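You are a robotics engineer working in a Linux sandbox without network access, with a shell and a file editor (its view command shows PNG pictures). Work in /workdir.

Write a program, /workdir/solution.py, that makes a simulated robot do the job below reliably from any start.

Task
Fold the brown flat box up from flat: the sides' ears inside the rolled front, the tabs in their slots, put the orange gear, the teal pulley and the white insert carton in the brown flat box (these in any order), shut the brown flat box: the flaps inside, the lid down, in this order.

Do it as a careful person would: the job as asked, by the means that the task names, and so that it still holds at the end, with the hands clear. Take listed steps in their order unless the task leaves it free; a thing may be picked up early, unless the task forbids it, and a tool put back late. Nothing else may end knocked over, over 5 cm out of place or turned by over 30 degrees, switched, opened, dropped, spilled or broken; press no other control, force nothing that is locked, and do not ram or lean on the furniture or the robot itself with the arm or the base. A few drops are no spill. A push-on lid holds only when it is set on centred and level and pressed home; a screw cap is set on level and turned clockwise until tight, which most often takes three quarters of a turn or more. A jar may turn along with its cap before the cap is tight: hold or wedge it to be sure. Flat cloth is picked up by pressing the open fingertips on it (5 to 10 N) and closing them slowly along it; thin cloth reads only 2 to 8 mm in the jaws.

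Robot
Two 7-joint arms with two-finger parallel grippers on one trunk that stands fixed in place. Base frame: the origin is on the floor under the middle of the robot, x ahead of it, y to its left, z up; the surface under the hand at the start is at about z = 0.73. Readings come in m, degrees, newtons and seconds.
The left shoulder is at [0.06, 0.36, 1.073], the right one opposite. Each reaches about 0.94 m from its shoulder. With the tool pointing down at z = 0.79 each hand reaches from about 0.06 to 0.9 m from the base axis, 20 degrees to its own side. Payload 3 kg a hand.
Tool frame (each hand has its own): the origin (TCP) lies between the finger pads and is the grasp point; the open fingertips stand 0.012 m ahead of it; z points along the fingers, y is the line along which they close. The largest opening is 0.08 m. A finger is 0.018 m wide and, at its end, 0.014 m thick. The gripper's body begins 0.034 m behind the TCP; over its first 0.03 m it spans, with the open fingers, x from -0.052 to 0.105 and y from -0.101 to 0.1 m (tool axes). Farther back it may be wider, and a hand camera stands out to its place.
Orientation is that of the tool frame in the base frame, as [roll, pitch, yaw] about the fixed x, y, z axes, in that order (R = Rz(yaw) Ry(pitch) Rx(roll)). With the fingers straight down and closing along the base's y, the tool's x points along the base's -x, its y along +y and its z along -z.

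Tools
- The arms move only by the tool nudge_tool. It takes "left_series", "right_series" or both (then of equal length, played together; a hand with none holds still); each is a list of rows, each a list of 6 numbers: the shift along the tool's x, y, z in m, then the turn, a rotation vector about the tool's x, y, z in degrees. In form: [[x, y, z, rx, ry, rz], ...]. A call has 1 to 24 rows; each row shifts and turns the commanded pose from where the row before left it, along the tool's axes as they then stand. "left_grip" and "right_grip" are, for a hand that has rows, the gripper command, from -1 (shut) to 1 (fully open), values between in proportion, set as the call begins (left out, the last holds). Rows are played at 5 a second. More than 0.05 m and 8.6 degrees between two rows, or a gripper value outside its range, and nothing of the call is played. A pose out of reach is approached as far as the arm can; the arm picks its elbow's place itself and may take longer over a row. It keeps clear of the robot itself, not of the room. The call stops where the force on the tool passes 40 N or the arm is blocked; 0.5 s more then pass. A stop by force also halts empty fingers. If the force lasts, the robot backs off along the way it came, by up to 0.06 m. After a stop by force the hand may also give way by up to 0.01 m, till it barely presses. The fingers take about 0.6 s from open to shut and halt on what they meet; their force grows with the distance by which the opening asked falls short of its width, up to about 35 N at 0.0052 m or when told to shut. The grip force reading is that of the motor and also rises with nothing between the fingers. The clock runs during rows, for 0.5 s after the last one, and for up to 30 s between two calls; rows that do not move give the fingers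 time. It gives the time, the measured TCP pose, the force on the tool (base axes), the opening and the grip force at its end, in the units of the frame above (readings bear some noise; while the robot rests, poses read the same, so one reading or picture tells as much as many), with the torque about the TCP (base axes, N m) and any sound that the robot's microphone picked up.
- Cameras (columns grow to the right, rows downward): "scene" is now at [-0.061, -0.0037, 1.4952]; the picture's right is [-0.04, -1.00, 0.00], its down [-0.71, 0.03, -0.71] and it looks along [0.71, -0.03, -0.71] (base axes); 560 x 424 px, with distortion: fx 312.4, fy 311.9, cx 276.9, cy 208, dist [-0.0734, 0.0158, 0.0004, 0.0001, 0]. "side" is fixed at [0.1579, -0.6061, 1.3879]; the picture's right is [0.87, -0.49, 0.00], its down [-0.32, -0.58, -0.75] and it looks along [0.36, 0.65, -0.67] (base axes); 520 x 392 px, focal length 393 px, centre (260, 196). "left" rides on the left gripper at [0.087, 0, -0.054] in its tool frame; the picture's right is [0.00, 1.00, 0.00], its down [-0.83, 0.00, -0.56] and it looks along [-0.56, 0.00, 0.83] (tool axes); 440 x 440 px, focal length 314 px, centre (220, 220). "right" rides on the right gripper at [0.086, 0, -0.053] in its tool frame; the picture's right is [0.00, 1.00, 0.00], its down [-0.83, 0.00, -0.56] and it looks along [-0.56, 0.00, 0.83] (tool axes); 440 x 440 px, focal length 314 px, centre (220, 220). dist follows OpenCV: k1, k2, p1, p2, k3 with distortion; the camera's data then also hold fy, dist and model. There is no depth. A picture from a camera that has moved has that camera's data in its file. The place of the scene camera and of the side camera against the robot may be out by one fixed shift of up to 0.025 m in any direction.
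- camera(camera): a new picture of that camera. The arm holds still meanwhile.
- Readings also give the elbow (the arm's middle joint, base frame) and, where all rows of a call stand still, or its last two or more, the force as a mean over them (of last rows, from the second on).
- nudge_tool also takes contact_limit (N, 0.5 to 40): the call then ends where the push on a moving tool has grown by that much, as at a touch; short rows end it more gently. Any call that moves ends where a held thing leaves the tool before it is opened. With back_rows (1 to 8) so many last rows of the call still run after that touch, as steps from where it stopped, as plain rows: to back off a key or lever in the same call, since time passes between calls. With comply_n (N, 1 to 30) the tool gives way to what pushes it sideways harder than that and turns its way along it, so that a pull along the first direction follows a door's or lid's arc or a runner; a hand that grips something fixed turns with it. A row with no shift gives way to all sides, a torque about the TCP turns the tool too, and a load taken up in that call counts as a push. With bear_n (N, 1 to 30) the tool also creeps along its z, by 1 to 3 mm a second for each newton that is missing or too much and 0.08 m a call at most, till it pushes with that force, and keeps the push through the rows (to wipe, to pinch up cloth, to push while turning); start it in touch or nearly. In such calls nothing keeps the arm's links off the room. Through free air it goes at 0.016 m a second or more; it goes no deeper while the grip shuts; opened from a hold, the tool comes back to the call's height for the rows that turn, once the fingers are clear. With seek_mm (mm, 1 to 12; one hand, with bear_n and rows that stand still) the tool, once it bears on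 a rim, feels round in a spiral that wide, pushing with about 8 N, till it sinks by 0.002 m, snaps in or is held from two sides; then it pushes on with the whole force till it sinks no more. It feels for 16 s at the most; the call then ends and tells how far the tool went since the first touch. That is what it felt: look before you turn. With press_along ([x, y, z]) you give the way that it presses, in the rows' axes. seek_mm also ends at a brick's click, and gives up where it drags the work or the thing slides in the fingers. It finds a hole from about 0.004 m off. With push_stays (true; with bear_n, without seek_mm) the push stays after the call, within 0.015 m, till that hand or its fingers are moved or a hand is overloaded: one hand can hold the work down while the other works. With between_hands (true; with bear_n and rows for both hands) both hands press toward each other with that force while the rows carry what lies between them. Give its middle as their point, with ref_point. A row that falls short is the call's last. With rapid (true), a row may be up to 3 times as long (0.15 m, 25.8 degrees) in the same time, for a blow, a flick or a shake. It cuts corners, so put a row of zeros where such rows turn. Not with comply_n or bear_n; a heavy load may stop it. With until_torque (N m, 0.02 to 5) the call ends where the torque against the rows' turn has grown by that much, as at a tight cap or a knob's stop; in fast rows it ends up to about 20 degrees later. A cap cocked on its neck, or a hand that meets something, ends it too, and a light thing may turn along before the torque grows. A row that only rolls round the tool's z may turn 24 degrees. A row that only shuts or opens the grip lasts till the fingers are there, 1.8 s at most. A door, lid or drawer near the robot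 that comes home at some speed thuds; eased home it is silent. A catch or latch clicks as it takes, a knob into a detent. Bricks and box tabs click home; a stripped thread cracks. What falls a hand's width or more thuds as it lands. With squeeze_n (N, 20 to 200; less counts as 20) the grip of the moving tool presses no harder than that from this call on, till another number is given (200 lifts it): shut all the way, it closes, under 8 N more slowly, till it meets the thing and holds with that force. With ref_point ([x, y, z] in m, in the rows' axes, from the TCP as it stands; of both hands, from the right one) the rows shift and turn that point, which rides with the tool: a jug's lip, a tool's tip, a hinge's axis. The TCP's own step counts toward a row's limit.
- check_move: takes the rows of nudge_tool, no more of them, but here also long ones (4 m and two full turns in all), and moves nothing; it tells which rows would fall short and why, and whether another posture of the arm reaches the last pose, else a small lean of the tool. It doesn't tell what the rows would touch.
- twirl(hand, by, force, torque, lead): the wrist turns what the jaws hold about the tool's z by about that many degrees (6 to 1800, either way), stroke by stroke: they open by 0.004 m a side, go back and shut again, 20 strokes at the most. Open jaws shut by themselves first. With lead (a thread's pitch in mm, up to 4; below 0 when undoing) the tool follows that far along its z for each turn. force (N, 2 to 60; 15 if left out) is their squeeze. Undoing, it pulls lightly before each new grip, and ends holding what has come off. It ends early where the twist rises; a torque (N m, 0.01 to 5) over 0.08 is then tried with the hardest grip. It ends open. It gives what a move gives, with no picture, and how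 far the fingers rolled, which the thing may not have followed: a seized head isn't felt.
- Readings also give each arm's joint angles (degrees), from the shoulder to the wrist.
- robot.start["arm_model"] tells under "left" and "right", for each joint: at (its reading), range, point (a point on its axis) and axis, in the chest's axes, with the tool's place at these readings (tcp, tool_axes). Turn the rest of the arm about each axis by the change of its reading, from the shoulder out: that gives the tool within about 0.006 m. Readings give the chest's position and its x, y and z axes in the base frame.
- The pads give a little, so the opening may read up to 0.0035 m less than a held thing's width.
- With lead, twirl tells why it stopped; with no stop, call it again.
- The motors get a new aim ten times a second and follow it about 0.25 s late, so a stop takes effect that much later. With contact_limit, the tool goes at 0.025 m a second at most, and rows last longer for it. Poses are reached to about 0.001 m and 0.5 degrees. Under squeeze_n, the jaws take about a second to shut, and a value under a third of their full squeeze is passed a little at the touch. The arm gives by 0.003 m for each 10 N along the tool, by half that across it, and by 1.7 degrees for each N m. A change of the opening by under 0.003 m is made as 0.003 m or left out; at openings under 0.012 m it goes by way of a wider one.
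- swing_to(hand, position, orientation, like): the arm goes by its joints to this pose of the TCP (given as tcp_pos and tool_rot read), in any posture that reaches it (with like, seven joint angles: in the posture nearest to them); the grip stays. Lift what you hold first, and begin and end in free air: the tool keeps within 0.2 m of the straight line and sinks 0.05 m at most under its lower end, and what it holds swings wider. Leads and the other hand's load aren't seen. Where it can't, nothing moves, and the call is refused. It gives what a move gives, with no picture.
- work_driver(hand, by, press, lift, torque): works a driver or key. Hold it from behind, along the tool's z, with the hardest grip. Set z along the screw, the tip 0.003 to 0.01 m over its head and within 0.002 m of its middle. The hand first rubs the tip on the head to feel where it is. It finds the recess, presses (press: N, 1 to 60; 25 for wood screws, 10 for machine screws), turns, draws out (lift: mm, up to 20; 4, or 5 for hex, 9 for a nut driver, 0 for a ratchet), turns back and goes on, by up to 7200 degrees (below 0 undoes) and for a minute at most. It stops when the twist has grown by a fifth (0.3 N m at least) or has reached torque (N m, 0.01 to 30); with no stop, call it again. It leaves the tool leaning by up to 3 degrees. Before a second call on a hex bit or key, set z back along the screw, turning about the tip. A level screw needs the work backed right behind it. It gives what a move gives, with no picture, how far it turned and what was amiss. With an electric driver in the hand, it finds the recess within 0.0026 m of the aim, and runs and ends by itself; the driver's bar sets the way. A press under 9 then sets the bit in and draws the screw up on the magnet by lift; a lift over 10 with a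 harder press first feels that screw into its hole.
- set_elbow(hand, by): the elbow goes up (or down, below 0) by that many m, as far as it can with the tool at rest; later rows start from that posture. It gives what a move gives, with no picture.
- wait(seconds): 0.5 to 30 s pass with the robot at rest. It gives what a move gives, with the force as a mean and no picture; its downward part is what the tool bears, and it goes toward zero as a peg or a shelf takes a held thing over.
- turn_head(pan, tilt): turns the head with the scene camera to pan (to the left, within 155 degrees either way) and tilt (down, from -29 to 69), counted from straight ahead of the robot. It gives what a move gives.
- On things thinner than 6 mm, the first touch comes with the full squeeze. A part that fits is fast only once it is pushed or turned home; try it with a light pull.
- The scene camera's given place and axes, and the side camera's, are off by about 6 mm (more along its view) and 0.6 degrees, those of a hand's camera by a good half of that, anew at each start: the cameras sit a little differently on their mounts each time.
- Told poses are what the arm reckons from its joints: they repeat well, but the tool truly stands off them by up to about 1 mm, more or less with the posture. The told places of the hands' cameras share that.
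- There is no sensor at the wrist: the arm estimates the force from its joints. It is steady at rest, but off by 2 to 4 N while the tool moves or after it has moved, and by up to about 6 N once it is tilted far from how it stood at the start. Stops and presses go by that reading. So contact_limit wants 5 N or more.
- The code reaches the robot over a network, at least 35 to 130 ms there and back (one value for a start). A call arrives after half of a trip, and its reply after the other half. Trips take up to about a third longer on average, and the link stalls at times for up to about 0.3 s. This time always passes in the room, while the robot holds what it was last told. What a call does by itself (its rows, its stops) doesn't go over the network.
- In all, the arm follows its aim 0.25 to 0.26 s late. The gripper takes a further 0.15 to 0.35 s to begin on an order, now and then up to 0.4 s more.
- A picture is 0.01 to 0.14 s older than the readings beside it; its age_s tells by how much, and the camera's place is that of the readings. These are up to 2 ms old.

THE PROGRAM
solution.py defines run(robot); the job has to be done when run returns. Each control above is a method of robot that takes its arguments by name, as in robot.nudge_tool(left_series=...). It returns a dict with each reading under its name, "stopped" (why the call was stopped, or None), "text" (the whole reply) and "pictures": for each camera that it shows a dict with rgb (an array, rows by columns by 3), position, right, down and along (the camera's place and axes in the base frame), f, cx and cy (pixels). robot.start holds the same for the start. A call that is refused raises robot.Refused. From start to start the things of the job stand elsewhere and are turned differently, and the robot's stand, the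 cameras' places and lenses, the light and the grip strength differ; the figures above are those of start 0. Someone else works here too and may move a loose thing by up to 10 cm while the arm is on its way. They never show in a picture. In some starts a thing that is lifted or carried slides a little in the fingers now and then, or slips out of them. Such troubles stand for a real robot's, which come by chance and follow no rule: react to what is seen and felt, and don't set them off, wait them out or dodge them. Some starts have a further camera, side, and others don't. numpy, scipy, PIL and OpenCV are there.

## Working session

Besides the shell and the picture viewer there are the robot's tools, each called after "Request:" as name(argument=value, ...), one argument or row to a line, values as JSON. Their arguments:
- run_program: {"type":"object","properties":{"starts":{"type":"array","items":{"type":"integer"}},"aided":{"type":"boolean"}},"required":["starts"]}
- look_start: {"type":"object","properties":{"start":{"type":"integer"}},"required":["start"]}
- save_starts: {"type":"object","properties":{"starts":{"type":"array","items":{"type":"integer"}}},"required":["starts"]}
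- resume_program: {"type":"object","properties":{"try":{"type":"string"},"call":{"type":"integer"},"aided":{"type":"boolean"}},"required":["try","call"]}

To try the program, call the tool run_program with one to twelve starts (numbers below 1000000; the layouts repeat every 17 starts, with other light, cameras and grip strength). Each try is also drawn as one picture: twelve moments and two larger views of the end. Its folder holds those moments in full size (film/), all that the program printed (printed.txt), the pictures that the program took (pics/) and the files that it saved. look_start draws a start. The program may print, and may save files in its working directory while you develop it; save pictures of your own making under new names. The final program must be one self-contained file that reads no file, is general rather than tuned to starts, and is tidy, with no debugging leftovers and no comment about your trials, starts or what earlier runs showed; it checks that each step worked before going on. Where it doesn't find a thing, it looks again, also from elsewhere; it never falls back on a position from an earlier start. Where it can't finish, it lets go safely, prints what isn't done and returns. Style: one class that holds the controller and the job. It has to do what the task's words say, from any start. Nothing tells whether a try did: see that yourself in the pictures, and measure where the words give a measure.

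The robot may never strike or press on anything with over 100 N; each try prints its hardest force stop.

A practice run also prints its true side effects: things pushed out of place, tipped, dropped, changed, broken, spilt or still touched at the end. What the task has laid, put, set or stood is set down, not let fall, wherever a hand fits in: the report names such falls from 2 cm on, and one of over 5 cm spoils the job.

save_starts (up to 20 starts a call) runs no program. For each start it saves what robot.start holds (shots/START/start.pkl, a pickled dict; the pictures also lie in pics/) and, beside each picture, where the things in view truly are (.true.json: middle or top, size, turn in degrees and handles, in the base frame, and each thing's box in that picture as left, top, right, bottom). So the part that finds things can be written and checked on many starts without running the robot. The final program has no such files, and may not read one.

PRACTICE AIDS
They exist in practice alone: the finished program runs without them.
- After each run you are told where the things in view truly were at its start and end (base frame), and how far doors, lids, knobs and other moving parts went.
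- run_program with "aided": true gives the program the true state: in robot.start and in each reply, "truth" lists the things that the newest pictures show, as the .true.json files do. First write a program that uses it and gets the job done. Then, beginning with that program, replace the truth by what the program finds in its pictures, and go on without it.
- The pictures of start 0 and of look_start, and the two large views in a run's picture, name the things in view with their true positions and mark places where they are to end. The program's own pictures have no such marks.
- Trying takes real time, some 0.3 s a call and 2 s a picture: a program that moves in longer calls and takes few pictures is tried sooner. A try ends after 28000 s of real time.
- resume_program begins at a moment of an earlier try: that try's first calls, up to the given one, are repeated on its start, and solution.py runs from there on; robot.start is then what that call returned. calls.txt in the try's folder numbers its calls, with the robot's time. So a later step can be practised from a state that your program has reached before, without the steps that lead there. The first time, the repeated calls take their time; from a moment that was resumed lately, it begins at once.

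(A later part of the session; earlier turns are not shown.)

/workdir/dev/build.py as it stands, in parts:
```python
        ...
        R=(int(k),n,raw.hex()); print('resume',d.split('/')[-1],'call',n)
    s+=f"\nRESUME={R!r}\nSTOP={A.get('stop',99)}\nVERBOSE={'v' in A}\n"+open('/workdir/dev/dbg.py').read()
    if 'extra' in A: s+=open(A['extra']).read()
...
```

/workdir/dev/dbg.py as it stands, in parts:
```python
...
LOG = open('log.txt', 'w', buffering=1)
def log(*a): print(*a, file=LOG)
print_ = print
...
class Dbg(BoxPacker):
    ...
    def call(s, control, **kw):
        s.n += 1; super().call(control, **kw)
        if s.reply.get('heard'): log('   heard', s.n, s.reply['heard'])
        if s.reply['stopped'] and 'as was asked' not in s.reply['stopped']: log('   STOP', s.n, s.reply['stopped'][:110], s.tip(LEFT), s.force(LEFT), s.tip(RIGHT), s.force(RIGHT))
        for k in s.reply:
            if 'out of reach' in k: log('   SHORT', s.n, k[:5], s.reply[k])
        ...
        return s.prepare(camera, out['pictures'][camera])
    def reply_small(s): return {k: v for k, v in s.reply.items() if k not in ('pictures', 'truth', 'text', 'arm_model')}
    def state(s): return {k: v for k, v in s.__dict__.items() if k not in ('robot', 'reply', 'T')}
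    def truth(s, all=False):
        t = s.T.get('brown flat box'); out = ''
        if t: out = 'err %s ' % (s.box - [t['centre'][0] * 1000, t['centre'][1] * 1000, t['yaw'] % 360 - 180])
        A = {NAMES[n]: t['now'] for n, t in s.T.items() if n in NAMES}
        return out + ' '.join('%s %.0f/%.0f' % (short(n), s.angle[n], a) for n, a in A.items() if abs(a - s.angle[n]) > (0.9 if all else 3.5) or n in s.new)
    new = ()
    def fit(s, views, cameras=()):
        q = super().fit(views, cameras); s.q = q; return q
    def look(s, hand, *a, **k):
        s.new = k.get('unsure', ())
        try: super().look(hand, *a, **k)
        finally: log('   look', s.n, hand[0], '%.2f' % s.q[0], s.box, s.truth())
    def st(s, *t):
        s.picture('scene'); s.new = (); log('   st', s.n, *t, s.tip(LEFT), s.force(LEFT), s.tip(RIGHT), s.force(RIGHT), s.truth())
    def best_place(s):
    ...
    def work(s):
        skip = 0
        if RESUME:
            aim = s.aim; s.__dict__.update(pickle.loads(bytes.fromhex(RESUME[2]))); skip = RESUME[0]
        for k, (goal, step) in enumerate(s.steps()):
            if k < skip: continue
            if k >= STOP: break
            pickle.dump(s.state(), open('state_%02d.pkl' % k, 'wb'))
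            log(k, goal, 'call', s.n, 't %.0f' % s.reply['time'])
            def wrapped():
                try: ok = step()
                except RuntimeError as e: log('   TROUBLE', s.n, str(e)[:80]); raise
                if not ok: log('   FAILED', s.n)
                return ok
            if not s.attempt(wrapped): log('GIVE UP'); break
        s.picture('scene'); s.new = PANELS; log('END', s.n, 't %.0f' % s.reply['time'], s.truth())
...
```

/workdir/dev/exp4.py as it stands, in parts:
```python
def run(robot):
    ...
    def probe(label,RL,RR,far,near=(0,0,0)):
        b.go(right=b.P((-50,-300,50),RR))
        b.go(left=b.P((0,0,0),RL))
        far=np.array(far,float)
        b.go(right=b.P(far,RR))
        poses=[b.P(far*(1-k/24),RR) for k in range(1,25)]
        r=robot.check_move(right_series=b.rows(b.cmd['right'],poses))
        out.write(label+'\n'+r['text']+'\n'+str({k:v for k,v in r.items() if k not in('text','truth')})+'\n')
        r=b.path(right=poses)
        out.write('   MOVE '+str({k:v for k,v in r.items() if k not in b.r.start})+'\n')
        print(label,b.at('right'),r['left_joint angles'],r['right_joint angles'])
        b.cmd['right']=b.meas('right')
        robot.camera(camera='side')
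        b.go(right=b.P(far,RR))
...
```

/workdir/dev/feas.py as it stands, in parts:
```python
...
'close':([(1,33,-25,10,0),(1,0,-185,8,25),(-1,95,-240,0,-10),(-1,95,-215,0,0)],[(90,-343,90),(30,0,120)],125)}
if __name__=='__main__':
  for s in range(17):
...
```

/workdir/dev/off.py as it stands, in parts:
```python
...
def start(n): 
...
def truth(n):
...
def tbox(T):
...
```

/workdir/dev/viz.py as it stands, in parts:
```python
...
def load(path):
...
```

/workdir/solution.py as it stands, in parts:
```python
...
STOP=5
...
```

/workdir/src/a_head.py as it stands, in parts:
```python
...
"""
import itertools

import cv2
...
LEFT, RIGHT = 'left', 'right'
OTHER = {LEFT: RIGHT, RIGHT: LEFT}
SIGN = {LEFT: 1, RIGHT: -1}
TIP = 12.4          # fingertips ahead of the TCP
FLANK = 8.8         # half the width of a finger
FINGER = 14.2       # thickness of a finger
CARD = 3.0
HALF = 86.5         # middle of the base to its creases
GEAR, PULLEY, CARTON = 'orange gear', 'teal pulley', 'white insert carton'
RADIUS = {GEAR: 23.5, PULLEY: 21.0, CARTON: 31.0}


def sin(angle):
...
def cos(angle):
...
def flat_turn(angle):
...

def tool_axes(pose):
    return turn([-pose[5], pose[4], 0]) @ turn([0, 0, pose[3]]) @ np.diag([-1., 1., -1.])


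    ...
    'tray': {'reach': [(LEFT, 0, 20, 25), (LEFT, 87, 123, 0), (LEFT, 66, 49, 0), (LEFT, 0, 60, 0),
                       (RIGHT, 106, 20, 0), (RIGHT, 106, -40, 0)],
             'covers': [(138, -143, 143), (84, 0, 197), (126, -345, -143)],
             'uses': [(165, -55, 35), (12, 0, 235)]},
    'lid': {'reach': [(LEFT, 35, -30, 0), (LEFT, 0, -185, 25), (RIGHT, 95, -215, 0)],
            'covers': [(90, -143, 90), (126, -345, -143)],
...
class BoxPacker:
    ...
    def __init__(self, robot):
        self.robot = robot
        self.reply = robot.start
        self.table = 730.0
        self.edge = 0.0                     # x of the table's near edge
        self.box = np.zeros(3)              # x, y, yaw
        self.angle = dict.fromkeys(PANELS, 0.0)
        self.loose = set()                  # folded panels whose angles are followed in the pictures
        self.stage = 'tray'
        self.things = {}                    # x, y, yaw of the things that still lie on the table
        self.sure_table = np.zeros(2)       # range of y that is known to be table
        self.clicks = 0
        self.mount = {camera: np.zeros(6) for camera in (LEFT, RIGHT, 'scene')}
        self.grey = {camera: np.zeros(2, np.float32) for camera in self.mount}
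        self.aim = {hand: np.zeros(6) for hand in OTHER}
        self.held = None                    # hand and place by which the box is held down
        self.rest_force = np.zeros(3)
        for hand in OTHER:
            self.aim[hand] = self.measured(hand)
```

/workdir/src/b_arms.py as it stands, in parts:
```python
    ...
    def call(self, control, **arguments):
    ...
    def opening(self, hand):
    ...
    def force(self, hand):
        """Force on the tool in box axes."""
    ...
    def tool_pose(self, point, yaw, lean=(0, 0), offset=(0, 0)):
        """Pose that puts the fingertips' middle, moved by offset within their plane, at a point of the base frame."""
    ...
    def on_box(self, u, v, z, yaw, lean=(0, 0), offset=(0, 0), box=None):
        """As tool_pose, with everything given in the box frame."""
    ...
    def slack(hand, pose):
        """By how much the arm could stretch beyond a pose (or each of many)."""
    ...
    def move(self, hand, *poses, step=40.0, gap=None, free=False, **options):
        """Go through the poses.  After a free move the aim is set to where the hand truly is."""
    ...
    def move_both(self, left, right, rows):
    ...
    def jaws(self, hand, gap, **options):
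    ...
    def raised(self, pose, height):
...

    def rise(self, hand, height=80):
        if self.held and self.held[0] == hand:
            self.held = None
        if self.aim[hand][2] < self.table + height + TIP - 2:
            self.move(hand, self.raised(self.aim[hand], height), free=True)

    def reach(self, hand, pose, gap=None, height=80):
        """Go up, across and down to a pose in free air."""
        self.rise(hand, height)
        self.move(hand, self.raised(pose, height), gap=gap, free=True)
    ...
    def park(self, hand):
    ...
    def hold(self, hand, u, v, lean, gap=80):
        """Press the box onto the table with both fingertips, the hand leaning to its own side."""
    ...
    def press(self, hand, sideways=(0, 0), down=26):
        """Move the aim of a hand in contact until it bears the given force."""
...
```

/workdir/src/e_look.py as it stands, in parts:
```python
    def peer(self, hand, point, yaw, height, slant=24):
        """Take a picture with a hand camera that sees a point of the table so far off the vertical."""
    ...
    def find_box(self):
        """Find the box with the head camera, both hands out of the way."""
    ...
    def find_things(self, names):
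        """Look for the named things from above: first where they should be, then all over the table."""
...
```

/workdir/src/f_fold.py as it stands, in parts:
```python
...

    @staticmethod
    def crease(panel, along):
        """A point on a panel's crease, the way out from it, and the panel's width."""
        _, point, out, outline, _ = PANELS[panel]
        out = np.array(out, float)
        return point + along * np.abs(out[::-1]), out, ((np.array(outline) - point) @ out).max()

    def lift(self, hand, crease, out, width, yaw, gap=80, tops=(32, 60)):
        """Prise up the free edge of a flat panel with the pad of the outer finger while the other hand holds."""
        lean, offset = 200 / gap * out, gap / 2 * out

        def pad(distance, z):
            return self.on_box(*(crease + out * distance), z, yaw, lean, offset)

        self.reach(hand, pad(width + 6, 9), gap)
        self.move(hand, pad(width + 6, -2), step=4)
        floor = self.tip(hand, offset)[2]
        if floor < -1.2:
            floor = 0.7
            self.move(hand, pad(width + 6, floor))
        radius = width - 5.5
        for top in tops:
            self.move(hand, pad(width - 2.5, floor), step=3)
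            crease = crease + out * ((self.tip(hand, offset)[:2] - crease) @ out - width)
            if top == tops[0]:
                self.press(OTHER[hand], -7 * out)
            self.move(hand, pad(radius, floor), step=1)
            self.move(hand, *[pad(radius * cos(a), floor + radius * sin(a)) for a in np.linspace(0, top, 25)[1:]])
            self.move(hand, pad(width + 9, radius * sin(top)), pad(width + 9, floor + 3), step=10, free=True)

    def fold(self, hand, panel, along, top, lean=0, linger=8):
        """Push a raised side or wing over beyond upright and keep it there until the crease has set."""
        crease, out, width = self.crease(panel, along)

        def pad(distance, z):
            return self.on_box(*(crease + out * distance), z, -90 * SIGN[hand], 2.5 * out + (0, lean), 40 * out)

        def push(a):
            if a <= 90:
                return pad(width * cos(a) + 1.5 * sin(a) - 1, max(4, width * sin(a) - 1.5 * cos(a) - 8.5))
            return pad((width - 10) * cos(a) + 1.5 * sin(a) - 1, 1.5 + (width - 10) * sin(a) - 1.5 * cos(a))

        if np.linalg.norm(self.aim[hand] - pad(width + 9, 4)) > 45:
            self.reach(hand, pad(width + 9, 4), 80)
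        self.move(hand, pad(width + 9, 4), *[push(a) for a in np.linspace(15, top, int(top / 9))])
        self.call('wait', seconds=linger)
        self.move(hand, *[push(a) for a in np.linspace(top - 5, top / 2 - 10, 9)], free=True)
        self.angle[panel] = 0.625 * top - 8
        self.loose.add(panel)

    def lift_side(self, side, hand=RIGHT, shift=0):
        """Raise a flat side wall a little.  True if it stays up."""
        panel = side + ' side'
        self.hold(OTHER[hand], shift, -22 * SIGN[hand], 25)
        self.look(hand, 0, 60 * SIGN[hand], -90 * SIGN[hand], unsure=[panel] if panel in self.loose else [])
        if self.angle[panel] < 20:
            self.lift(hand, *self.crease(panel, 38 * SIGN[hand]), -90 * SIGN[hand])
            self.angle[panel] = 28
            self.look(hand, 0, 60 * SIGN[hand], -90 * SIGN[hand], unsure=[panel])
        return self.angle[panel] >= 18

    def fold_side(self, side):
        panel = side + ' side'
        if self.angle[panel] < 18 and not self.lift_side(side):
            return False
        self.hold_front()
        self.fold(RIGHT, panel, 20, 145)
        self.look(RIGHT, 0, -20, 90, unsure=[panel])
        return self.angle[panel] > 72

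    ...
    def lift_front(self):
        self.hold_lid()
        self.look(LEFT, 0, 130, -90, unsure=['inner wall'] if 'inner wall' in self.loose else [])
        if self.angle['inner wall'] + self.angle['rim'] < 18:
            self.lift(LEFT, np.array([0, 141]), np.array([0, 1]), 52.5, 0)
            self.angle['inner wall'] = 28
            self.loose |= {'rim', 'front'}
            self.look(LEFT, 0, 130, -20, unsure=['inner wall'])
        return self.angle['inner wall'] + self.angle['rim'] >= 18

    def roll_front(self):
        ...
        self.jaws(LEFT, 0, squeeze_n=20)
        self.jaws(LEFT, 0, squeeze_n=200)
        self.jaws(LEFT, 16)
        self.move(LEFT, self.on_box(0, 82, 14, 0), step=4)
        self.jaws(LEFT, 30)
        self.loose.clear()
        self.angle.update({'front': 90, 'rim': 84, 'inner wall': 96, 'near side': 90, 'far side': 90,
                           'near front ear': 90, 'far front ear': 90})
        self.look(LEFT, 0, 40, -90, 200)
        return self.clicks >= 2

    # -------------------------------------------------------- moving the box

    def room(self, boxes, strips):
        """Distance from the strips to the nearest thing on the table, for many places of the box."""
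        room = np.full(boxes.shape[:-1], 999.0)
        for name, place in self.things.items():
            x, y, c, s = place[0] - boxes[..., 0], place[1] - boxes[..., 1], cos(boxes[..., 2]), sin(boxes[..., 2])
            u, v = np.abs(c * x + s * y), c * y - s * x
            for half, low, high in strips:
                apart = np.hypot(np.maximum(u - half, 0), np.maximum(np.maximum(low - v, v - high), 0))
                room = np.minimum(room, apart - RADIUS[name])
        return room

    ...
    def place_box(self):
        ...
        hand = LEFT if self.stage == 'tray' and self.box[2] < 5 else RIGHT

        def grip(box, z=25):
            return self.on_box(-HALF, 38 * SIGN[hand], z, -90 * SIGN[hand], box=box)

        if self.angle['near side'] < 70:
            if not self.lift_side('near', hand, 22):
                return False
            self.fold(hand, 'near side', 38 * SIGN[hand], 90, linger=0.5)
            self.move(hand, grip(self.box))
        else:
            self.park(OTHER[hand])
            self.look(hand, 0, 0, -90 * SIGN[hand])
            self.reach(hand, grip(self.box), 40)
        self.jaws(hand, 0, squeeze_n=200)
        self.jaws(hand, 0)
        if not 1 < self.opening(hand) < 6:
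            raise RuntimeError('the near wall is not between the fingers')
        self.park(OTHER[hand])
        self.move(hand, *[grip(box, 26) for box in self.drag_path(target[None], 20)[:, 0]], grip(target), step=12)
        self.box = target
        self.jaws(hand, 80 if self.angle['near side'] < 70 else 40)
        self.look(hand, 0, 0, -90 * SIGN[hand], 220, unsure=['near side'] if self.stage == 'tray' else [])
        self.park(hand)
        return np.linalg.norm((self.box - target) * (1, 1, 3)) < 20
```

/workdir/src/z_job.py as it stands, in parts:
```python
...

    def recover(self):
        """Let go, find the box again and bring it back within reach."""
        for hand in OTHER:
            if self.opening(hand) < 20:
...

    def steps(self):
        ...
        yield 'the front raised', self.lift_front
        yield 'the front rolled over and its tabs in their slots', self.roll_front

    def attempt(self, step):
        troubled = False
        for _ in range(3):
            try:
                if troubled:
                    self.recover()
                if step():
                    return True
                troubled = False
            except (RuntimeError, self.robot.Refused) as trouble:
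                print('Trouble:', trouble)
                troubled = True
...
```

View /workdir/v/m.png

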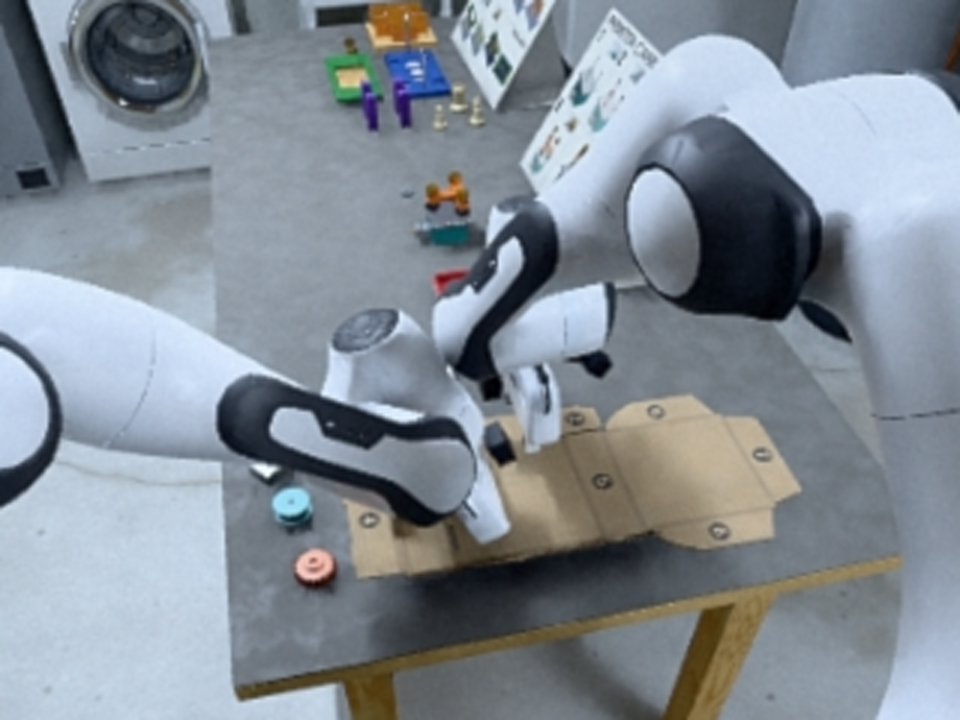

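```bash
cd /workdir && cat > dev/clr.py <<'EOF'
# offline arm-arm clearance from logged joint angles
import sys,pickle,glob,numpy as np
from scipy.spatial.transform import Rotation as Rot
from scipy.spatial import cKDTree
M=pickle.load(open('/workdir/shots/0/start.pkl','rb'))['arm_model']
def cyl(a,b,r,r2=None,d=9):
    a,b=np.array(a,float),np.array(b,float); r2=r2 or r; L=np.linalg.norm(b-a); z=(b-a)/L; x=np.cross(z,[.3,.5,.8]); x/=np.linalg.norm(x); y=np.cross(z,x); P=[]
    for t in np.linspace(0,1,int(L/d)+2):
        R=r+(r2-r)*t
        for q in ([R] if 0<t<1 else np.arange(R-5,0,-d)):
            for p in np.linspace(0,2*np.pi,int(2*np.pi*q/d)+2)[1:]: P.append(a+t*(b-a)+q*(np.cos(p)*x+np.sin(p)*y))
    return np.array(P)
def box(*R,d=8):
    G=np.stack(np.meshgrid(*[np.linspace(a,b,int(abs(b-a)/d)+2) for a,b in R],indexing='ij'),-1); m=np.ones(G.shape[:3],bool); m[1:-1,1:-1,1:-1]=0; return G[m]
def links(h):
    m=M[h]; P=1000*np.array(m['point']); A=np.array(m['axis']); w=P[4]; z5=A[4]*np.sign(A[4]@(w-P[3])); y5=A[5]*(1 if h=='right' else -1)
    T=np.array(m['tool_axes']).T; tcp=1000*np.array(m['tcp']); z=T[:,2]; c=tcp-207*z
    l5=np.r_[cyl(w+45*y5,w+124*y5,50),cyl(w+88*y5-30*z5,w+50*y5-170*z5,38,42),cyl(w-170*z5+15*y5,w-300*z5,55)]
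    l6=np.r_[cyl(w-44*y5,w+45*y5,48),cyl(c-80*z,c+50*z,44)]
    l7=cyl(c+50*z,c+107*z,44)
    hand=np.r_[box((-20,20),(-101,101),(-34,-60)),box((-31,31),(-100,100),(-60,-100)),box((-52,-20),(-25,25),(-44,-90)),box((30,105),(-22,22),(-57,-85)),box((-9,9),(-54,54),(12,-34))]
    return {'l5':(5,l5),'l6':(6,l6),'l7':(7,l7),'hand':(7,tcp+hand@T.T)}
LK={h:links(h) for h in M}
def cloud(h,q):
    m=M[h]; P=1000*np.array(m['point']); A=np.array(m['axis']); out={}
    for n,(k,X) in LK[h].items():
        for j in range(k-1,-1,-1): X=P[j]+Rot.from_rotvec(A[j]*np.radians(q[j]-m['at'][j])).apply(X-P[j])
        out[n]=X
    return out
def gap(ql,qr):
    L,R=cloud('left',ql),cloud('right',qr); best=(200,)
    for b,Y in R.items():
        t=cKDTree(Y)
        for a,X in L.items(): best=min(best,(round(float(t.query(X,distance_upper_bound=200)[0].clip(0,300).min())),a,b))
    return best
if __name__=='__main__':
    lim=int(sys.argv[2]) if len(sys.argv)>2 else 30
    for d in sorted(glob.glob('/workdir/runs/%s*'%sys.argv[1])):
        try: J=[l.split(' ',2) for l in open(d+'/joints.txt')]
        except FileNotFoundError:
            J=[(f[-12:],'',repr([r['left_joint angles'],r['right_joint angles']])) for f in sorted(glob.glob(d+'/see*.pkl')) for r in [pickle.load(open(f,'rb'))[1]]]
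        best={}
        for n,k,q in J:
            g=gap(*eval(q))
            if g[0]<lim: best[k or n]=min(best.get(k or n,(999,)),(*g,n))
        print(d[14:],' '.join('%s:%d %s-%s@%s'%(k,*v) for k,v in best.items()))
EOF
python3 dev/clr.py 047 120
```

```text
047_start14 33_right.pkl:65 l6-l5@33_right.pkl 50_right.pkl:65 l6-l5@50_right.pkl 75_right.pkl:86 l6-hand@75_right.pkl 80_scene.pkl:1 l6-l5@80_scene.pkl
047_start3 35_scene.pkl:1 l5-l5@35_scene.pkl
```

```bash
cd /workdir && cat > dev/o7.py <<'EOF'
exec(open('/workdir/dev/off.py').read())
for n in range(17):
    b,st=start(n); T=truth(n); out=[]
    P={k:np.array(T[k]['centre'][:2])*1000 for k in RADIUS}
    for k,p in P.items():
        d=np.array([60,360])-p; d/=np.linalg.norm(d)
        out.append('%s %s y%4.0f sl %3.0f/%3.0f near %3.0f'%(k[0],p.round(),T[k].get('yaw',0),b.slack(LEFT,b.tool_pose(np.r_[p,738],0)),b.slack(LEFT,b.tool_pose(np.r_[p,738],0,10*d)),min(np.linalg.norm(p-q) for j,q in P.items() if j!=k)))
    print(n,' | '.join(out))
print({k:T[k] for k in RADIUS})
for n in (17,18,19,34,35): 
    T=truth(n); print(n,[T[k]['size'] for k in RADIUS],T['brown flat box']['size'],tbox(T))
EOF
python3 dev/o7.py
```

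```text
0 o [502. 215.] y  60 sl 325/353 near 150 | t [651. 230.] y 124 sl 189/220 near 128 | w [733. 132.] y -92 sl  86/118 near 128
1 o [499.  86.] y  84 sl 274/304 near  98 | t [592. 116.] y 136 sl 208/239 near  81 | w [673. 108.] y-111 sl 133/164 near  81
2 o [536. 185.] y  68 sl 284/314 near 122 | t [641. 248.] y 120 sl 202/233 near 122 | w [786. 248.] y -97 sl  62/ 95 near 145
3 o [515. 188.] y -88 sl 304/333 near 115 | t [630. 188.] y  60 sl 199/230 near  96 | w [724. 170.] y-111 sl 105/137 near  96
4 o [510. 114.] y  45 sl 279/308 near 111 | t [620. 102.] y -52 sl 178/209 near 111 | w [747.  83.] y-101 sl  56/ 89 near 128
5 o [517. 166.] y 112 sl 294/324 near 148 | t [665. 156.] y 117 sl 157/188 near  82 | w [743. 131.] y  18 sl  76/108 near  82
6 o [542. 127.] y  90 sl 257/287 near  86 | t [628. 136.] y-109 sl 184/215 near  86 | w [789. 105.] y-115 sl  25/ 58 near 164
7 o [518.  74.] y  60 sl 252/283 near  89 | t [607.  65.] y  90 sl 173/204 near  89 | w [715.  48.] y -54 sl  71/103 near 109
8 o [477. 177.] y  77 sl 334/362 near 234 | t [699. 102.] y  79 sl 107/139 near  86 | w [780.  73.] y-104 sl  22/ 55 near  86
9 o [528. 203.] y 144 sl 297/326 near  89 | t [614. 225.] y  53 sl 223/254 near  89 | w [718. 227.] y-106 sl 124/156 near 104
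10 o [564.  77.] y -82 sl 216/246 near 146 | t [685. 159.] y  19 sl 139/171 near 122 | w [802. 125.] y -83 sl  19/ 52 near 122
11 o [524. 178.] y  11 sl 293/322 near  84 | t [607. 193.] y   3 sl 221/252 near  84 | w [776. 180.] y -62 sl  59/ 91 near 169
12 o [564.  92.] y 111 sl 223/253 near 201 | t [764. 111.] y  66 sl  50/ 83 near  93 | w [812.  31.] y -79 sl -23/ 10 near  93
13 o [538. 103.] y -95 sl 250/280 near 160 | t [692.  58.] y 108 sl  96/128 near  87 | w [767.  13.] y  -2 sl  10/ 43 near  87
14 o [524.  32.] y  58 sl 225/256 near  96 | t [618.  49.] y  85 sl 156/188 near  78 | w [694.  65.] y -51 sl  97/129 near  78
15 o [603. 249.] y  93 sl 239/269 near 161 | t [763. 270.] y  96 sl  88/120 near 147 | w [854. 154.] y -45 sl -22/ 11 near 147
16 o [456.  80.] y 141 sl 306/335 near 107 | t [537. 150.] y  23 sl 271/300 near 107 | w [752.  84.] y-104 sl  52/ 84 near 225
{'orange gear': {'name': 'orange gear', 'centre': [0.456, 0.08, 0.741], 'size': [0.047, 0.047, 0.022], 'yaw': 141.0, 'tilt': 0, 'foot_top_z': [0.73, 0.752]}, 'teal pulley': {'name': 'teal pulley', 'centre': [0.537, 0.15, 0.74], 'size': [0.042, 0.042, 0.02], 'yaw': 23.0, 'tilt': 0, 'foot_top_z': [0.73, 0.75], 'box': [32, 0, 88, 17]}, 'white insert carton': {'name': 'white insert carton', 'centre': [0.752, 0.084, 0.74], 'size': [0.05, 0.036, 0.02], 'yaw': -104.0, 'tilt': 0, 'foot_top_z': [0.73, 0.75], 'box': [26, 194, 79, 236]}}
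17 [[0.047, 0.047, 0.022], [0.042, 0.042, 0.02], [0.05, 0.036, 0.02]] [0.173, 0.173, 0.003] [545. -53. -17.]
18 [[0.047, 0.047, 0.022], [0.042, 0.042, 0.02], [0.05, 0.036, 0.02]] [0.173, 0.173, 0.003] [ 620. -158.   35.]
19 [[0.047, 0.047, 0.022], [0.042, 0.042, 0.02], [0.05, 0.036, 0.02]] [0.173, 0.173, 0.003] [660. -72.  12.]
34 [[0.047, 0.047, 0.022], [0.042, 0.042, 0.02], [0.05, 0.036, 0.02]] [0.173, 0.173, 0.003] [545. -53. -17.]
35 [[0.047, 0.047, 0.022], [0.042, 0.042, 0.02], [0.05, 0.036, 0.02]] [0.173, 0.173, 0.003] [ 620. -157.   35.]
```

```bash
cd /workdir && python3 - <<'EOF'
import re
def sub(f,a,b,n=1):
    s=open(f).read(); assert s.count(a)>=1,(f,a); open(f,'w').write(s.replace(a,b) if n==0 else s.replace(a,b,n))
# arms
sub('src/b_arms.py','''    def rise(self, hand, height=80):
        if self.held and self.held[0] == hand:
            self.held = None
        if self.aim[hand][2] < self.table + height + TIP - 2:
            self.move(hand, self.raised(self.aim[hand], height), free=True)
''','''    def rise(self, hand, height=80):
        """Back out along the fingers."""
        if self.held and self.held[0] == hand:
            self.held = None
        way = self.table + height + TIP - self.aim[hand][2]
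        if way > 2:
            axis = tool_axes(self.aim[hand])[:, 2]
            self.move(hand, self.aim[hand] + np.r_[way * axis / min(axis[2], -0.8), 0, 0, 0], free=True)
''')
sub('src/a_head.py','''RADIUS = {GEAR: 23.5, PULLEY: 21.0, CARTON: 31.0}
''','''RADIUS = {GEAR: 23.5, PULLEY: 21.0, CARTON: 31.0}
BERTH = {GEAR: (-33, -28), PULLEY: (33, -28), CARTON: (0, 27)}
''')
sub('src/a_head.py','''(RIGHT, 106, 20, 0), (RIGHT, 106, -40, 0)],''','''(RIGHT, 106, 20, 0), (RIGHT, 106, -40, -15)],''')
sub('src/a_head.py','''[(LEFT, 35, -30, 0), (LEFT, 0, -185, 25), (RIGHT, 95, -215, 0)]''','''[(LEFT, 35, -30, 0), (LEFT, 0, -185, 22), (LEFT, 0, -155, 18), (RIGHT, 95, -215, -15)]''')
f='src/f_fold.py'
sub(f,'''    def lift(self, hand, crease, out, width, yaw, gap=80, tops=(32, 60)):
        """Prise up the free edge of a flat panel with the pad of the outer finger while the other hand holds."""
        lean, offset = 200 / gap * out, gap / 2 * out

        def pad(distance, z):
            return self.on_box(*(crease + out * distance), z, yaw, lean, offset)

''','''    def pad_grip(self, hand, out, gap):
        """Yaw, lean and offset that bring the pad of the outer finger to a free edge, clear of the other arm."""
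        away = np.array([0, SIGN[hand] * abs(out[0])])
        return -90 * away[1], 200 / gap * out + 15 * away, gap / 2 * out + FLANK * away

    def lift(self, hand, crease, out, width, gap=80, tops=(32, 60)):
        """Prise up the free edge of a flat panel with the pad of the outer finger while the other hand holds."""
        yaw, lean, offset = self.pad_grip(hand, out, gap)

        def pad(distance, z):
            return self.on_box(*(crease + out * distance), z, yaw, lean, offset)

''')
sub(f,'''    def fold(self, hand, panel, along, top, lean=0, linger=8):''','''    def fold(self, hand, panel, along, top, linger=8):''')
sub(f,'''            return self.on_box(*(crease + out * distance), z, -90 * SIGN[hand], 2.5 * out + (0, lean), 40 * out)
''','''            return self.on_box(*(crease + out * distance), z, *self.pad_grip(hand, out, 80))
''')
s=open(f).read(); a=s.index('    def lift_side('); b=s.index('    def fold_side(')
s=s[:a]+'''    def raise_panel(self, hand, panel, along, view, **options):
        """Raise a panel a little unless it is seen raised already.  True if it stays up."""
        self.look(hand, 0, view, -90 * SIGN[hand], unsure=self.loose & {panel})
        if self.angle[panel] < 18:
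            self.lift(hand, *self.crease(panel, along), **options)
            self.angle[panel] = 28
            self.look(hand, 0, view, -90 * SIGN[hand], unsure=[panel])
        return self.angle[panel] >= 18

    def lift_side(self, side, hand=RIGHT, shift=0):
        self.hold(OTHER[hand], shift, -22 * SIGN[hand], 25)
        return self.raise_panel(hand, side + ' side', 40 * SIGN[hand], 100 * SIGN[hand])

'''+s[b:]
open(f,'w').write(s)
sub(f,'''self.fold(RIGHT, panel, 20, 145)''','''self.fold(RIGHT, panel, 12, 145)''')
sub(f,'''np.array([0, 141]), np.array([0, 1]), 52.5, 0)''','''np.array([0, 141]), np.array([0, 1]), 52.5)''')
sub(f,'''        def grip(box, z=25):
            return self.on_box(-HALF, 38 * SIGN[hand], z, -90 * SIGN[hand], box=box)
''','''        def grip(box, z=27):
            return self.on_box(-HALF, 32 * SIGN[hand], z, -90 * SIGN[hand], (0, 15 * SIGN[hand]), box=box)
''')
sub(f,'''self.fold(hand, 'near side', 38 * SIGN[hand], 90, linger=0.5)''','''self.fold(hand, 'near side', 40 * SIGN[hand], 90, linger=0.5)''')
sub(f,'''self.reach(hand, grip(self.box), 40)''','''self.reach(hand, grip(self.box), 30)''')
sub(f,'''grip(box, 26) for''','''grip(box, 28) for''')
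sub(f,'''self.jaws(hand, 80 if self.angle['near side'] < 70 else 40)''','''self.jaws(hand, 80 if self.angle['near side'] < 70 else 30)''')
sub(f,'''        for name, place in self.things.items():
            x, y, c, s''','''        for name, place in self.things.items():
            if self.in_box(place) > 0:
                continue
            x, y, c, s''')
EOF
cat > src/g_pack.py <<'EOF'

    # --------------------------------------------------------------- packing

    def in_box(self, points):
        """How far points of the table lie inside the walls of the tray."""
        return 80 - np.abs((points[..., :2] - self.box[:2]) @ flat_turn(self.box[2])).max(-1)

    def free_around(self, points, name):
        """Distance from points of the table to the walls and to the things other than the named one."""
        distances = [np.linalg.norm(points - place[:2], axis=-1) - RADIUS[other]
                     for other, place in self.things.items() if other != name]
        return np.min(distances + [np.abs(self.in_box(points) + 5) - 5], 0)

    def hand_for(self, point):
        pose = self.tool_pose(np.r_[point, self.table], 0)
        hand = LEFT if self.slack(LEFT, pose) > min(self.slack(RIGHT, pose), 15) else RIGHT
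        self.park(OTHER[hand])
        return hand

    def locate(self, name):
        """See a thing from close above, searching the table for it if it is not where it was."""
        for _ in range(3):
            point = self.things[name][:2]
            view = self.peer(self.hand_for(point), point, 0, 130, 13)
            place, contrast = self.spot(view, name, point, (130, 130))
            if contrast > 0.115:
                self.things[name] = place
                if np.linalg.norm(place[:2] - point) < 20:
                    return True
            elif not self.find_things([name]):
                break
        return False

    def best_grasp(self, hand, name, point, grasps):
        """Of the grasps (yaw, width), the one that leaves the fingers the most room, with its least lean."""
        def merit(grasp):
            yaw, width, lean = grasp
            across = np.outer((-1, 1), flat_turn(yaw)[:, 1])
            fingers = self.free_around(point + across * (width / 2 + 13), name).min()
            palm = self.in_box(point + 90 * across).max() > -30 > self.in_box(point)
            slack = self.slack(hand, self.grasp_pose(point, 8, yaw, lean))
            return (min(fingers, 20) + 3 * min(slack, 12) - 6 * palm - 0.5 * lean - 0.1 * width
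                    - 0.02 * abs(yaw + 30 * SIGN[hand]))

        return max(((yaw, width, lean) for yaw, width in grasps if -135 < yaw * SIGN[hand] < 60
                    for lean in (0, 15, 28)), key=merit)

    def grasp_pose(self, point, z, yaw, lean):
        """Pose with the middle of the pads over a point; a lean towards the robot gains reach."""
        return np.r_[point, self.table + z + TIP * cos(lean) + FLANK * sin(lean), yaw, flat_turn(yaw) @ (-lean, 0)]

    def set_down_place(self, hand, name, in_box):
        """A free place in the box, or else one on the table from where the thing can be taken upright."""
        if in_box:
            wanted = self.box[:2] + flat_turn(self.box[2]) @ BERTH[name]
        else:
            wanted = self.things[name][:2]
        points = wanted + np.mgrid[-200:201:5, -200:201:5].reshape(2, -1).T
        free = self.free_around(points, name) - RADIUS[name]
        if in_box:
            lack = np.maximum(8 - free, 0) + np.maximum(RADIUS[name] + 18 - self.in_box(points), 0)
        else:
            poses = np.c_[points, np.tile([self.table + 20, 0, 0, 0], (len(points), 1))]
            lack = np.maximum([30 - free, 45 - self.slack(hand, poses), self.in_box(points),
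                               points[:, 1] + 20 - self.sure_table[1]], 0).sum(0)
        return points[(np.linalg.norm(points - wanted, axis=1) + 10 * lack).argmin()]

    def carry(self, name):
        """Take a thing and set it down in the box, or nearer to the robot if it needs a leaning hand."""
        point, turned = self.things[name][:2], self.things[name][2]
        hand = self.hand_for(point)
        if name == CARTON:
            grasps = [(turned + 90 * k, 50 if k % 2 else 36) for k in range(-4, 3)]
        else:
            grasps = [(yaw, 2 * RADIUS[name]) for yaw in range(-180, 180, 10)]
        yaw, width, lean = self.best_grasp(hand, name, point, grasps)
        floor = CARD * (self.in_box(point) > 0)
        self.reach(hand, self.grasp_pose(point, 34, yaw, lean), width + 18)
        if not self.move(hand, self.grasp_pose(point, 7.5 + floor, yaw, lean), step=5, contact_limit=9):
            return self.rise(hand)
        self.jaws(hand, 0, squeeze_n=20)
        width = self.opening(hand)
        if width > 15:
            target = self.set_down_place(hand, name, not lean)
            floor = CARD * (not lean)
            if not lean:
                yaw = self.best_grasp(hand, name, target, [(self.box[2] + 90 * k, width) for k in (-1, 0, 1)])[0]
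            self.move(hand, self.raised(self.aim[hand], 74), step=20)
            self.move(hand, self.grasp_pose(target, 74, yaw, lean), step=25)
            self.move(hand, self.grasp_pose(target, 26, yaw, lean), step=15)
            self.move(hand, self.grasp_pose(target, 7.5 + floor, yaw, lean), step=3, contact_limit=7)
            self.things[name] = np.r_[target, 0]
        self.jaws(hand, width + 12)
        self.rise(hand)

    def pack(self, name):
        """True once the thing is seen in the box, clear of where the flaps go."""
        for _ in range(5):
            if not self.locate(name):
                return False
            if self.in_box(self.things[name]) > min(RADIUS[name], 25) + 8:
                return True
            self.carry(name)
        return False
EOF
cat > src/h_shut.py <<'EOF'

    # -------------------------------------------------------------- shutting

    def fold_wing(self, side):
        panel = side + ' wing'
        self.hold(LEFT, 0, -155, 18, 60)
        if not self.raise_panel(RIGHT, panel, -216, -260):
            return False
        self.fold(RIGHT, panel, -245, 158)
        self.look(RIGHT, 0, -260, 90, unsure=[panel])
        return self.angle[panel] > 84

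    def fold_flap(self):
        """Bend the front flap only so far that it will still press on the front wall from inside."""
        crease, _, width = self.crease('flap', 0)

        def flank(distance, z):
            return self.on_box(0, crease[1] - distance, z, 90, (0, -10), (0, FLANK))

        def push(a):
            return flank(*self.push_point(width, a, 7))

        self.reach(RIGHT, self.on_box(0, -330, 100, 90))
        self.hold(LEFT, 0, -185, 22, 60)
        if not self.raise_panel(RIGHT, 'flap', 0, -300, gap=60, tops=(28, 48), least=12):
            return False
        self.reach(RIGHT, flank(width + 9, 8), 50)
        self.move(RIGHT, *[push(a) for a in np.linspace(15, 100, 14)])
        self.call('wait', seconds=8)
        self.move(RIGHT, *[push(a) for a in np.linspace(95, 35, 7)], free=True)
        self.angle['flap'] = 59
        self.look(RIGHT, 0, -300, 90, unsure=['flap'])
        return self.angle['flap'] > 48

    def pin(self, v=83, z=51):
        """Pose of the left hand, lying low, with the edge of its fingertips on the rolled front."""
        return self.on_box(0, v, z, -90, (0, 55), (0, FLANK))

    def hold_rim(self):
        if self.held != (LEFT, 0, 83):
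            self.rise(LEFT, 100)
            self.look(RIGHT, 0, -150, 90, 200)
            self.reach(LEFT, self.pin(90, 100), 60, 100)
            self.move(LEFT, self.pin(z=62), free=True)
            self.rest_force = self.force(LEFT)
            self.move(LEFT, self.pin(), step=3)
            self.press(LEFT, down=14)
            self.held = (LEFT, 0, 83)

    @staticmethod
    def lid_point(back, slope, along, off=0.0):
        """v and z of a point so far along the lid and off its outer face, given the slopes of back and lid."""
        return (-HALF - 51.3 * cos(back) - along * cos(slope) - off * sin(slope),
                1.5 + 51.3 * sin(back) + along * sin(slope) - off * cos(slope))

    def raise_lid(self):
        """Lift the lid by its flap until the creases keep it off the table."""
        def grip(slope, out=20):
            flap = 65 + 0.85 * slope
            v, z = self.lid_point(0.7 * slope, slope, 163)
            return self.on_box(0, v - out * cos(flap), z + out * sin(flap), 0, (0, flap - 90))

        self.hold_rim()
        self.reach(RIGHT, grip(0, 80), 30)
        self.move(RIGHT, grip(0))
        self.jaws(RIGHT, 0, squeeze_n=20)
        gripped = 1 < self.opening(RIGHT) < 6
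        if gripped:
            self.move(RIGHT, *[grip(slope) for slope in np.linspace(0, 80, 20)[1:]])
            self.call('wait', seconds=6)
            self.move(RIGHT, *[grip(slope) for slope in np.linspace(80, 40, 8)[1:]])
            self.angle.update(back=22, lid=8)
        self.jaws(RIGHT, 30)
        self.move(RIGHT, grip(40 * gripped, 70), free=True)
        return gripped

    def shut_lid(self):
        """Swing the lid over with the right hand while the left one steers the flap in behind the front."""
        def sweep(slope, along=None, yaw=90):
            along = along or np.interp(slope, (15, 35, 110, 136), (156, 143, 138, 100))
            lean = np.interp(slope, (15, 30, 70), (-45, -56, -40))
            off = 1.5 + FLANK * abs(sin(slope - lean))
            return self.on_box(0, *self.lid_point(min(0.75 * slope, 90), slope, along, off), yaw, (0, lean))

        def lower(slope):
            lean = np.interp(slope, (156, 186), (-38, -8))
            off = 1.5 + FINGER * max(sin(slope - lean), 0)
            return self.on_box(0, *self.lid_point(90, slope, 77, off), 0, (0, lean), (0, 40))

        def flank(v, z):
            return self.on_box(0, v, z, -90, (0, 40), (0, -FLANK))

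        def steer(slope, bend):
            v, z = self.lid_point(90, slope, 163)
            flap, out = slope + bend, min(25, z - 68)
            return flank(v - out * cos(flap) - 1.5 * sin(flap), z + out * sin(flap) - 1.5 * cos(flap))

        self.hold_rim()
        self.move(RIGHT, self.on_box(0, -370, 200, 45, (0, -10)), self.on_box(0, -370, 110, 90, (0, -45)),
                  self.on_box(0, -345, 50, 90, (0, -45)), sweep(15), gap=0)
        self.move(RIGHT, *[sweep(slope) for slope in np.linspace(15, 132, 24)[1:]])
        self.angle.update(back=50, lid=25)
        self.move(RIGHT, sweep(138, 70), sweep(138, 70, 0), step=10)
        self.move(RIGHT, lower(140), gap=80, step=8)
        self.move(RIGHT, *[lower(slope) for slope in (142, 144, 146, 148)])
        self.held = None
        self.move_both(self.pin(z=60), lower(150), 3)
        self.move_both(self.pin(140, 78), lower(156), 4)
        self.move(LEFT, flank(135, 135), steer(156, 35))
        self.move(LEFT, *[steer(156, bend) for bend in (45, 55, 65, 75, 85, 95, 104)], step=4)
        for slope in (160, 163, 166, 169):
            self.move_both(steer(slope, 104), lower(slope), 4)
        self.move(LEFT, flank(90, 72), flank(140, 120), free=True)
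        self.move(RIGHT, lower(174), lower(180), lower(184), step=2)
        self.call('wait', seconds=8)
        self.rise(RIGHT, 130)
        return True
EOF
python3 - <<'EOF'
def sub(f,a,b,n=1):
    s=open(f).read(); assert s.count(a)>=1,(f,a); open(f,'w').write(s.replace(a,b) if n==0 else s.replace(a,b,n))
f='/workdir/src/f_fold.py'
sub(f,'''        def push(a):
            if a <= 90:
                return pad(width * cos(a) + 1.5 * sin(a) - 1, max(4, width * sin(a) - 1.5 * cos(a) - 8.5))
            return pad((width - 10) * cos(a) + 1.5 * sin(a) - 1, 1.5 + (width - 10) * sin(a) - 1.5 * cos(a))
''','''        def push(a):
            return pad(*self.push_point(width, a, 4))
''')
sub(f,'''    def fold(self, hand, panel''','''    @staticmethod
    def push_point(width, angle, lowest):
        """Distance from the crease and height of a fingertip that holds a panel at this angle from outside."""
        if angle <= 90:
            return width * cos(angle) + 1.5 * sin(angle) - 1, max(width * sin(angle) - 1.5 * cos(angle) - 8.5, lowest)
        return (width - 10) * cos(angle) + 1.5 * sin(angle) - 1, 1.5 + (width - 10) * sin(angle) - 1.5 * cos(angle)

    def fold(self, hand, panel''')
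sub(f,'view, **options):','view, least=18, **options):')
sub(f,'''        if self.angle[panel] < 18:
            self.lift(hand''','''        if self.angle[panel] < least:
            self.lift(hand''')
sub(f,'''        return self.angle[panel] >= 18

    def lift_side''','''        return self.angle[panel] >= least

    def lift_side''')
sub(f,'''        self.look(LEFT, 0, 40, -90, 200)
        return self.clicks >= 2
''','''        self.look(LEFT, 0, 40, -90, 200)
        if self.clicks >= 2:
            self.stage = 'lid'
        return self.stage == 'lid'
''')
f='/workdir/src/z_job.py'
sub(f,'''        for hand in OTHER:
            if self.opening(hand) < 20:
                self.jaws(hand, 24)
            self.rise(hand, 120)
        self.find_box()
''','''        self.let_go()
        self.find_box()
''')
sub(f,'''    def recover(self):''','''    def let_go(self):
        """Free the fingers and back the hands away from the work and from each other."""
        for hand in sorted(OTHER, key=lambda hand: -self.aim[hand][2]):
            with contextlib.suppress(RuntimeError):
                self.jaws(hand, max(self.opening(hand) + 10, 24))
            with contextlib.suppress(RuntimeError):
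                self.rise(hand)
            with contextlib.suppress(RuntimeError):
                self.move(hand, self.aim[hand] + (-20, 80 * SIGN[hand], 50, 0, 0, 0), free=True)

    def recover(self):''')
sub(f,'''self.roll_front

''','''self.roll_front
        yield 'the things found again', lambda: self.find_things(RADIUS)
        yield 'the tray brought within reach', self.place_box
        for name in RADIUS:
            yield f'the {name} put in', lambda: self.pack(name)
        yield 'the box placed for shutting', self.place_box
        for side in ('near', 'far'):
            yield f'the {side} flap bent', lambda: self.fold_wing(side)
        yield 'the front flap bent', self.fold_flap
        yield 'the lid raised', self.raise_lid
        yield 'the flaps inside and the lid down', self.shut_lid

''')
sub('/workdir/src/a_head.py','import itertools\n','import contextlib\nimport itertools\n')
f='/workdir/dev/dbg.py'
sub(f,'''        if s.reply.get('heard')''','''        print(s.n, s.k, [s.reply['left_joint angles'], s.reply['right_joint angles']], file=JOINTS)
        if s.reply.get('heard')''')
sub(f,'''def log(*a)''','''JOINTS = open('joints.txt', 'w', buffering=1)
def log(*a)''')
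sub(f,'''    new = ()
''','''    new = (); k = 0
    def spot(s, view, name, *a, **k):
        p, c = super().spot(view, name, *a, **k); t = s.T.get(name)
        if c > 0.08 or t: log('   spot', s.n, name[:4], p, '%.2f' % c, t and p[:2] - 1000 * np.array(t['centre'][:2]), t and (t['yaw'], t['tilt'], t['foot_top_z'][0]))
        return p, c
    def best_grasp(s, *a):
        g = super().best_grasp(*a); log('   grasp', s.n, a[0], a[2], np.array(g)); return g
''')
sub(f,'''            if k >= STOP: break
''','''            if k >= STOP: break
            s.k = k
''')
EOF
python3 dev/build.py stop=13
```

```text
(no output)
```

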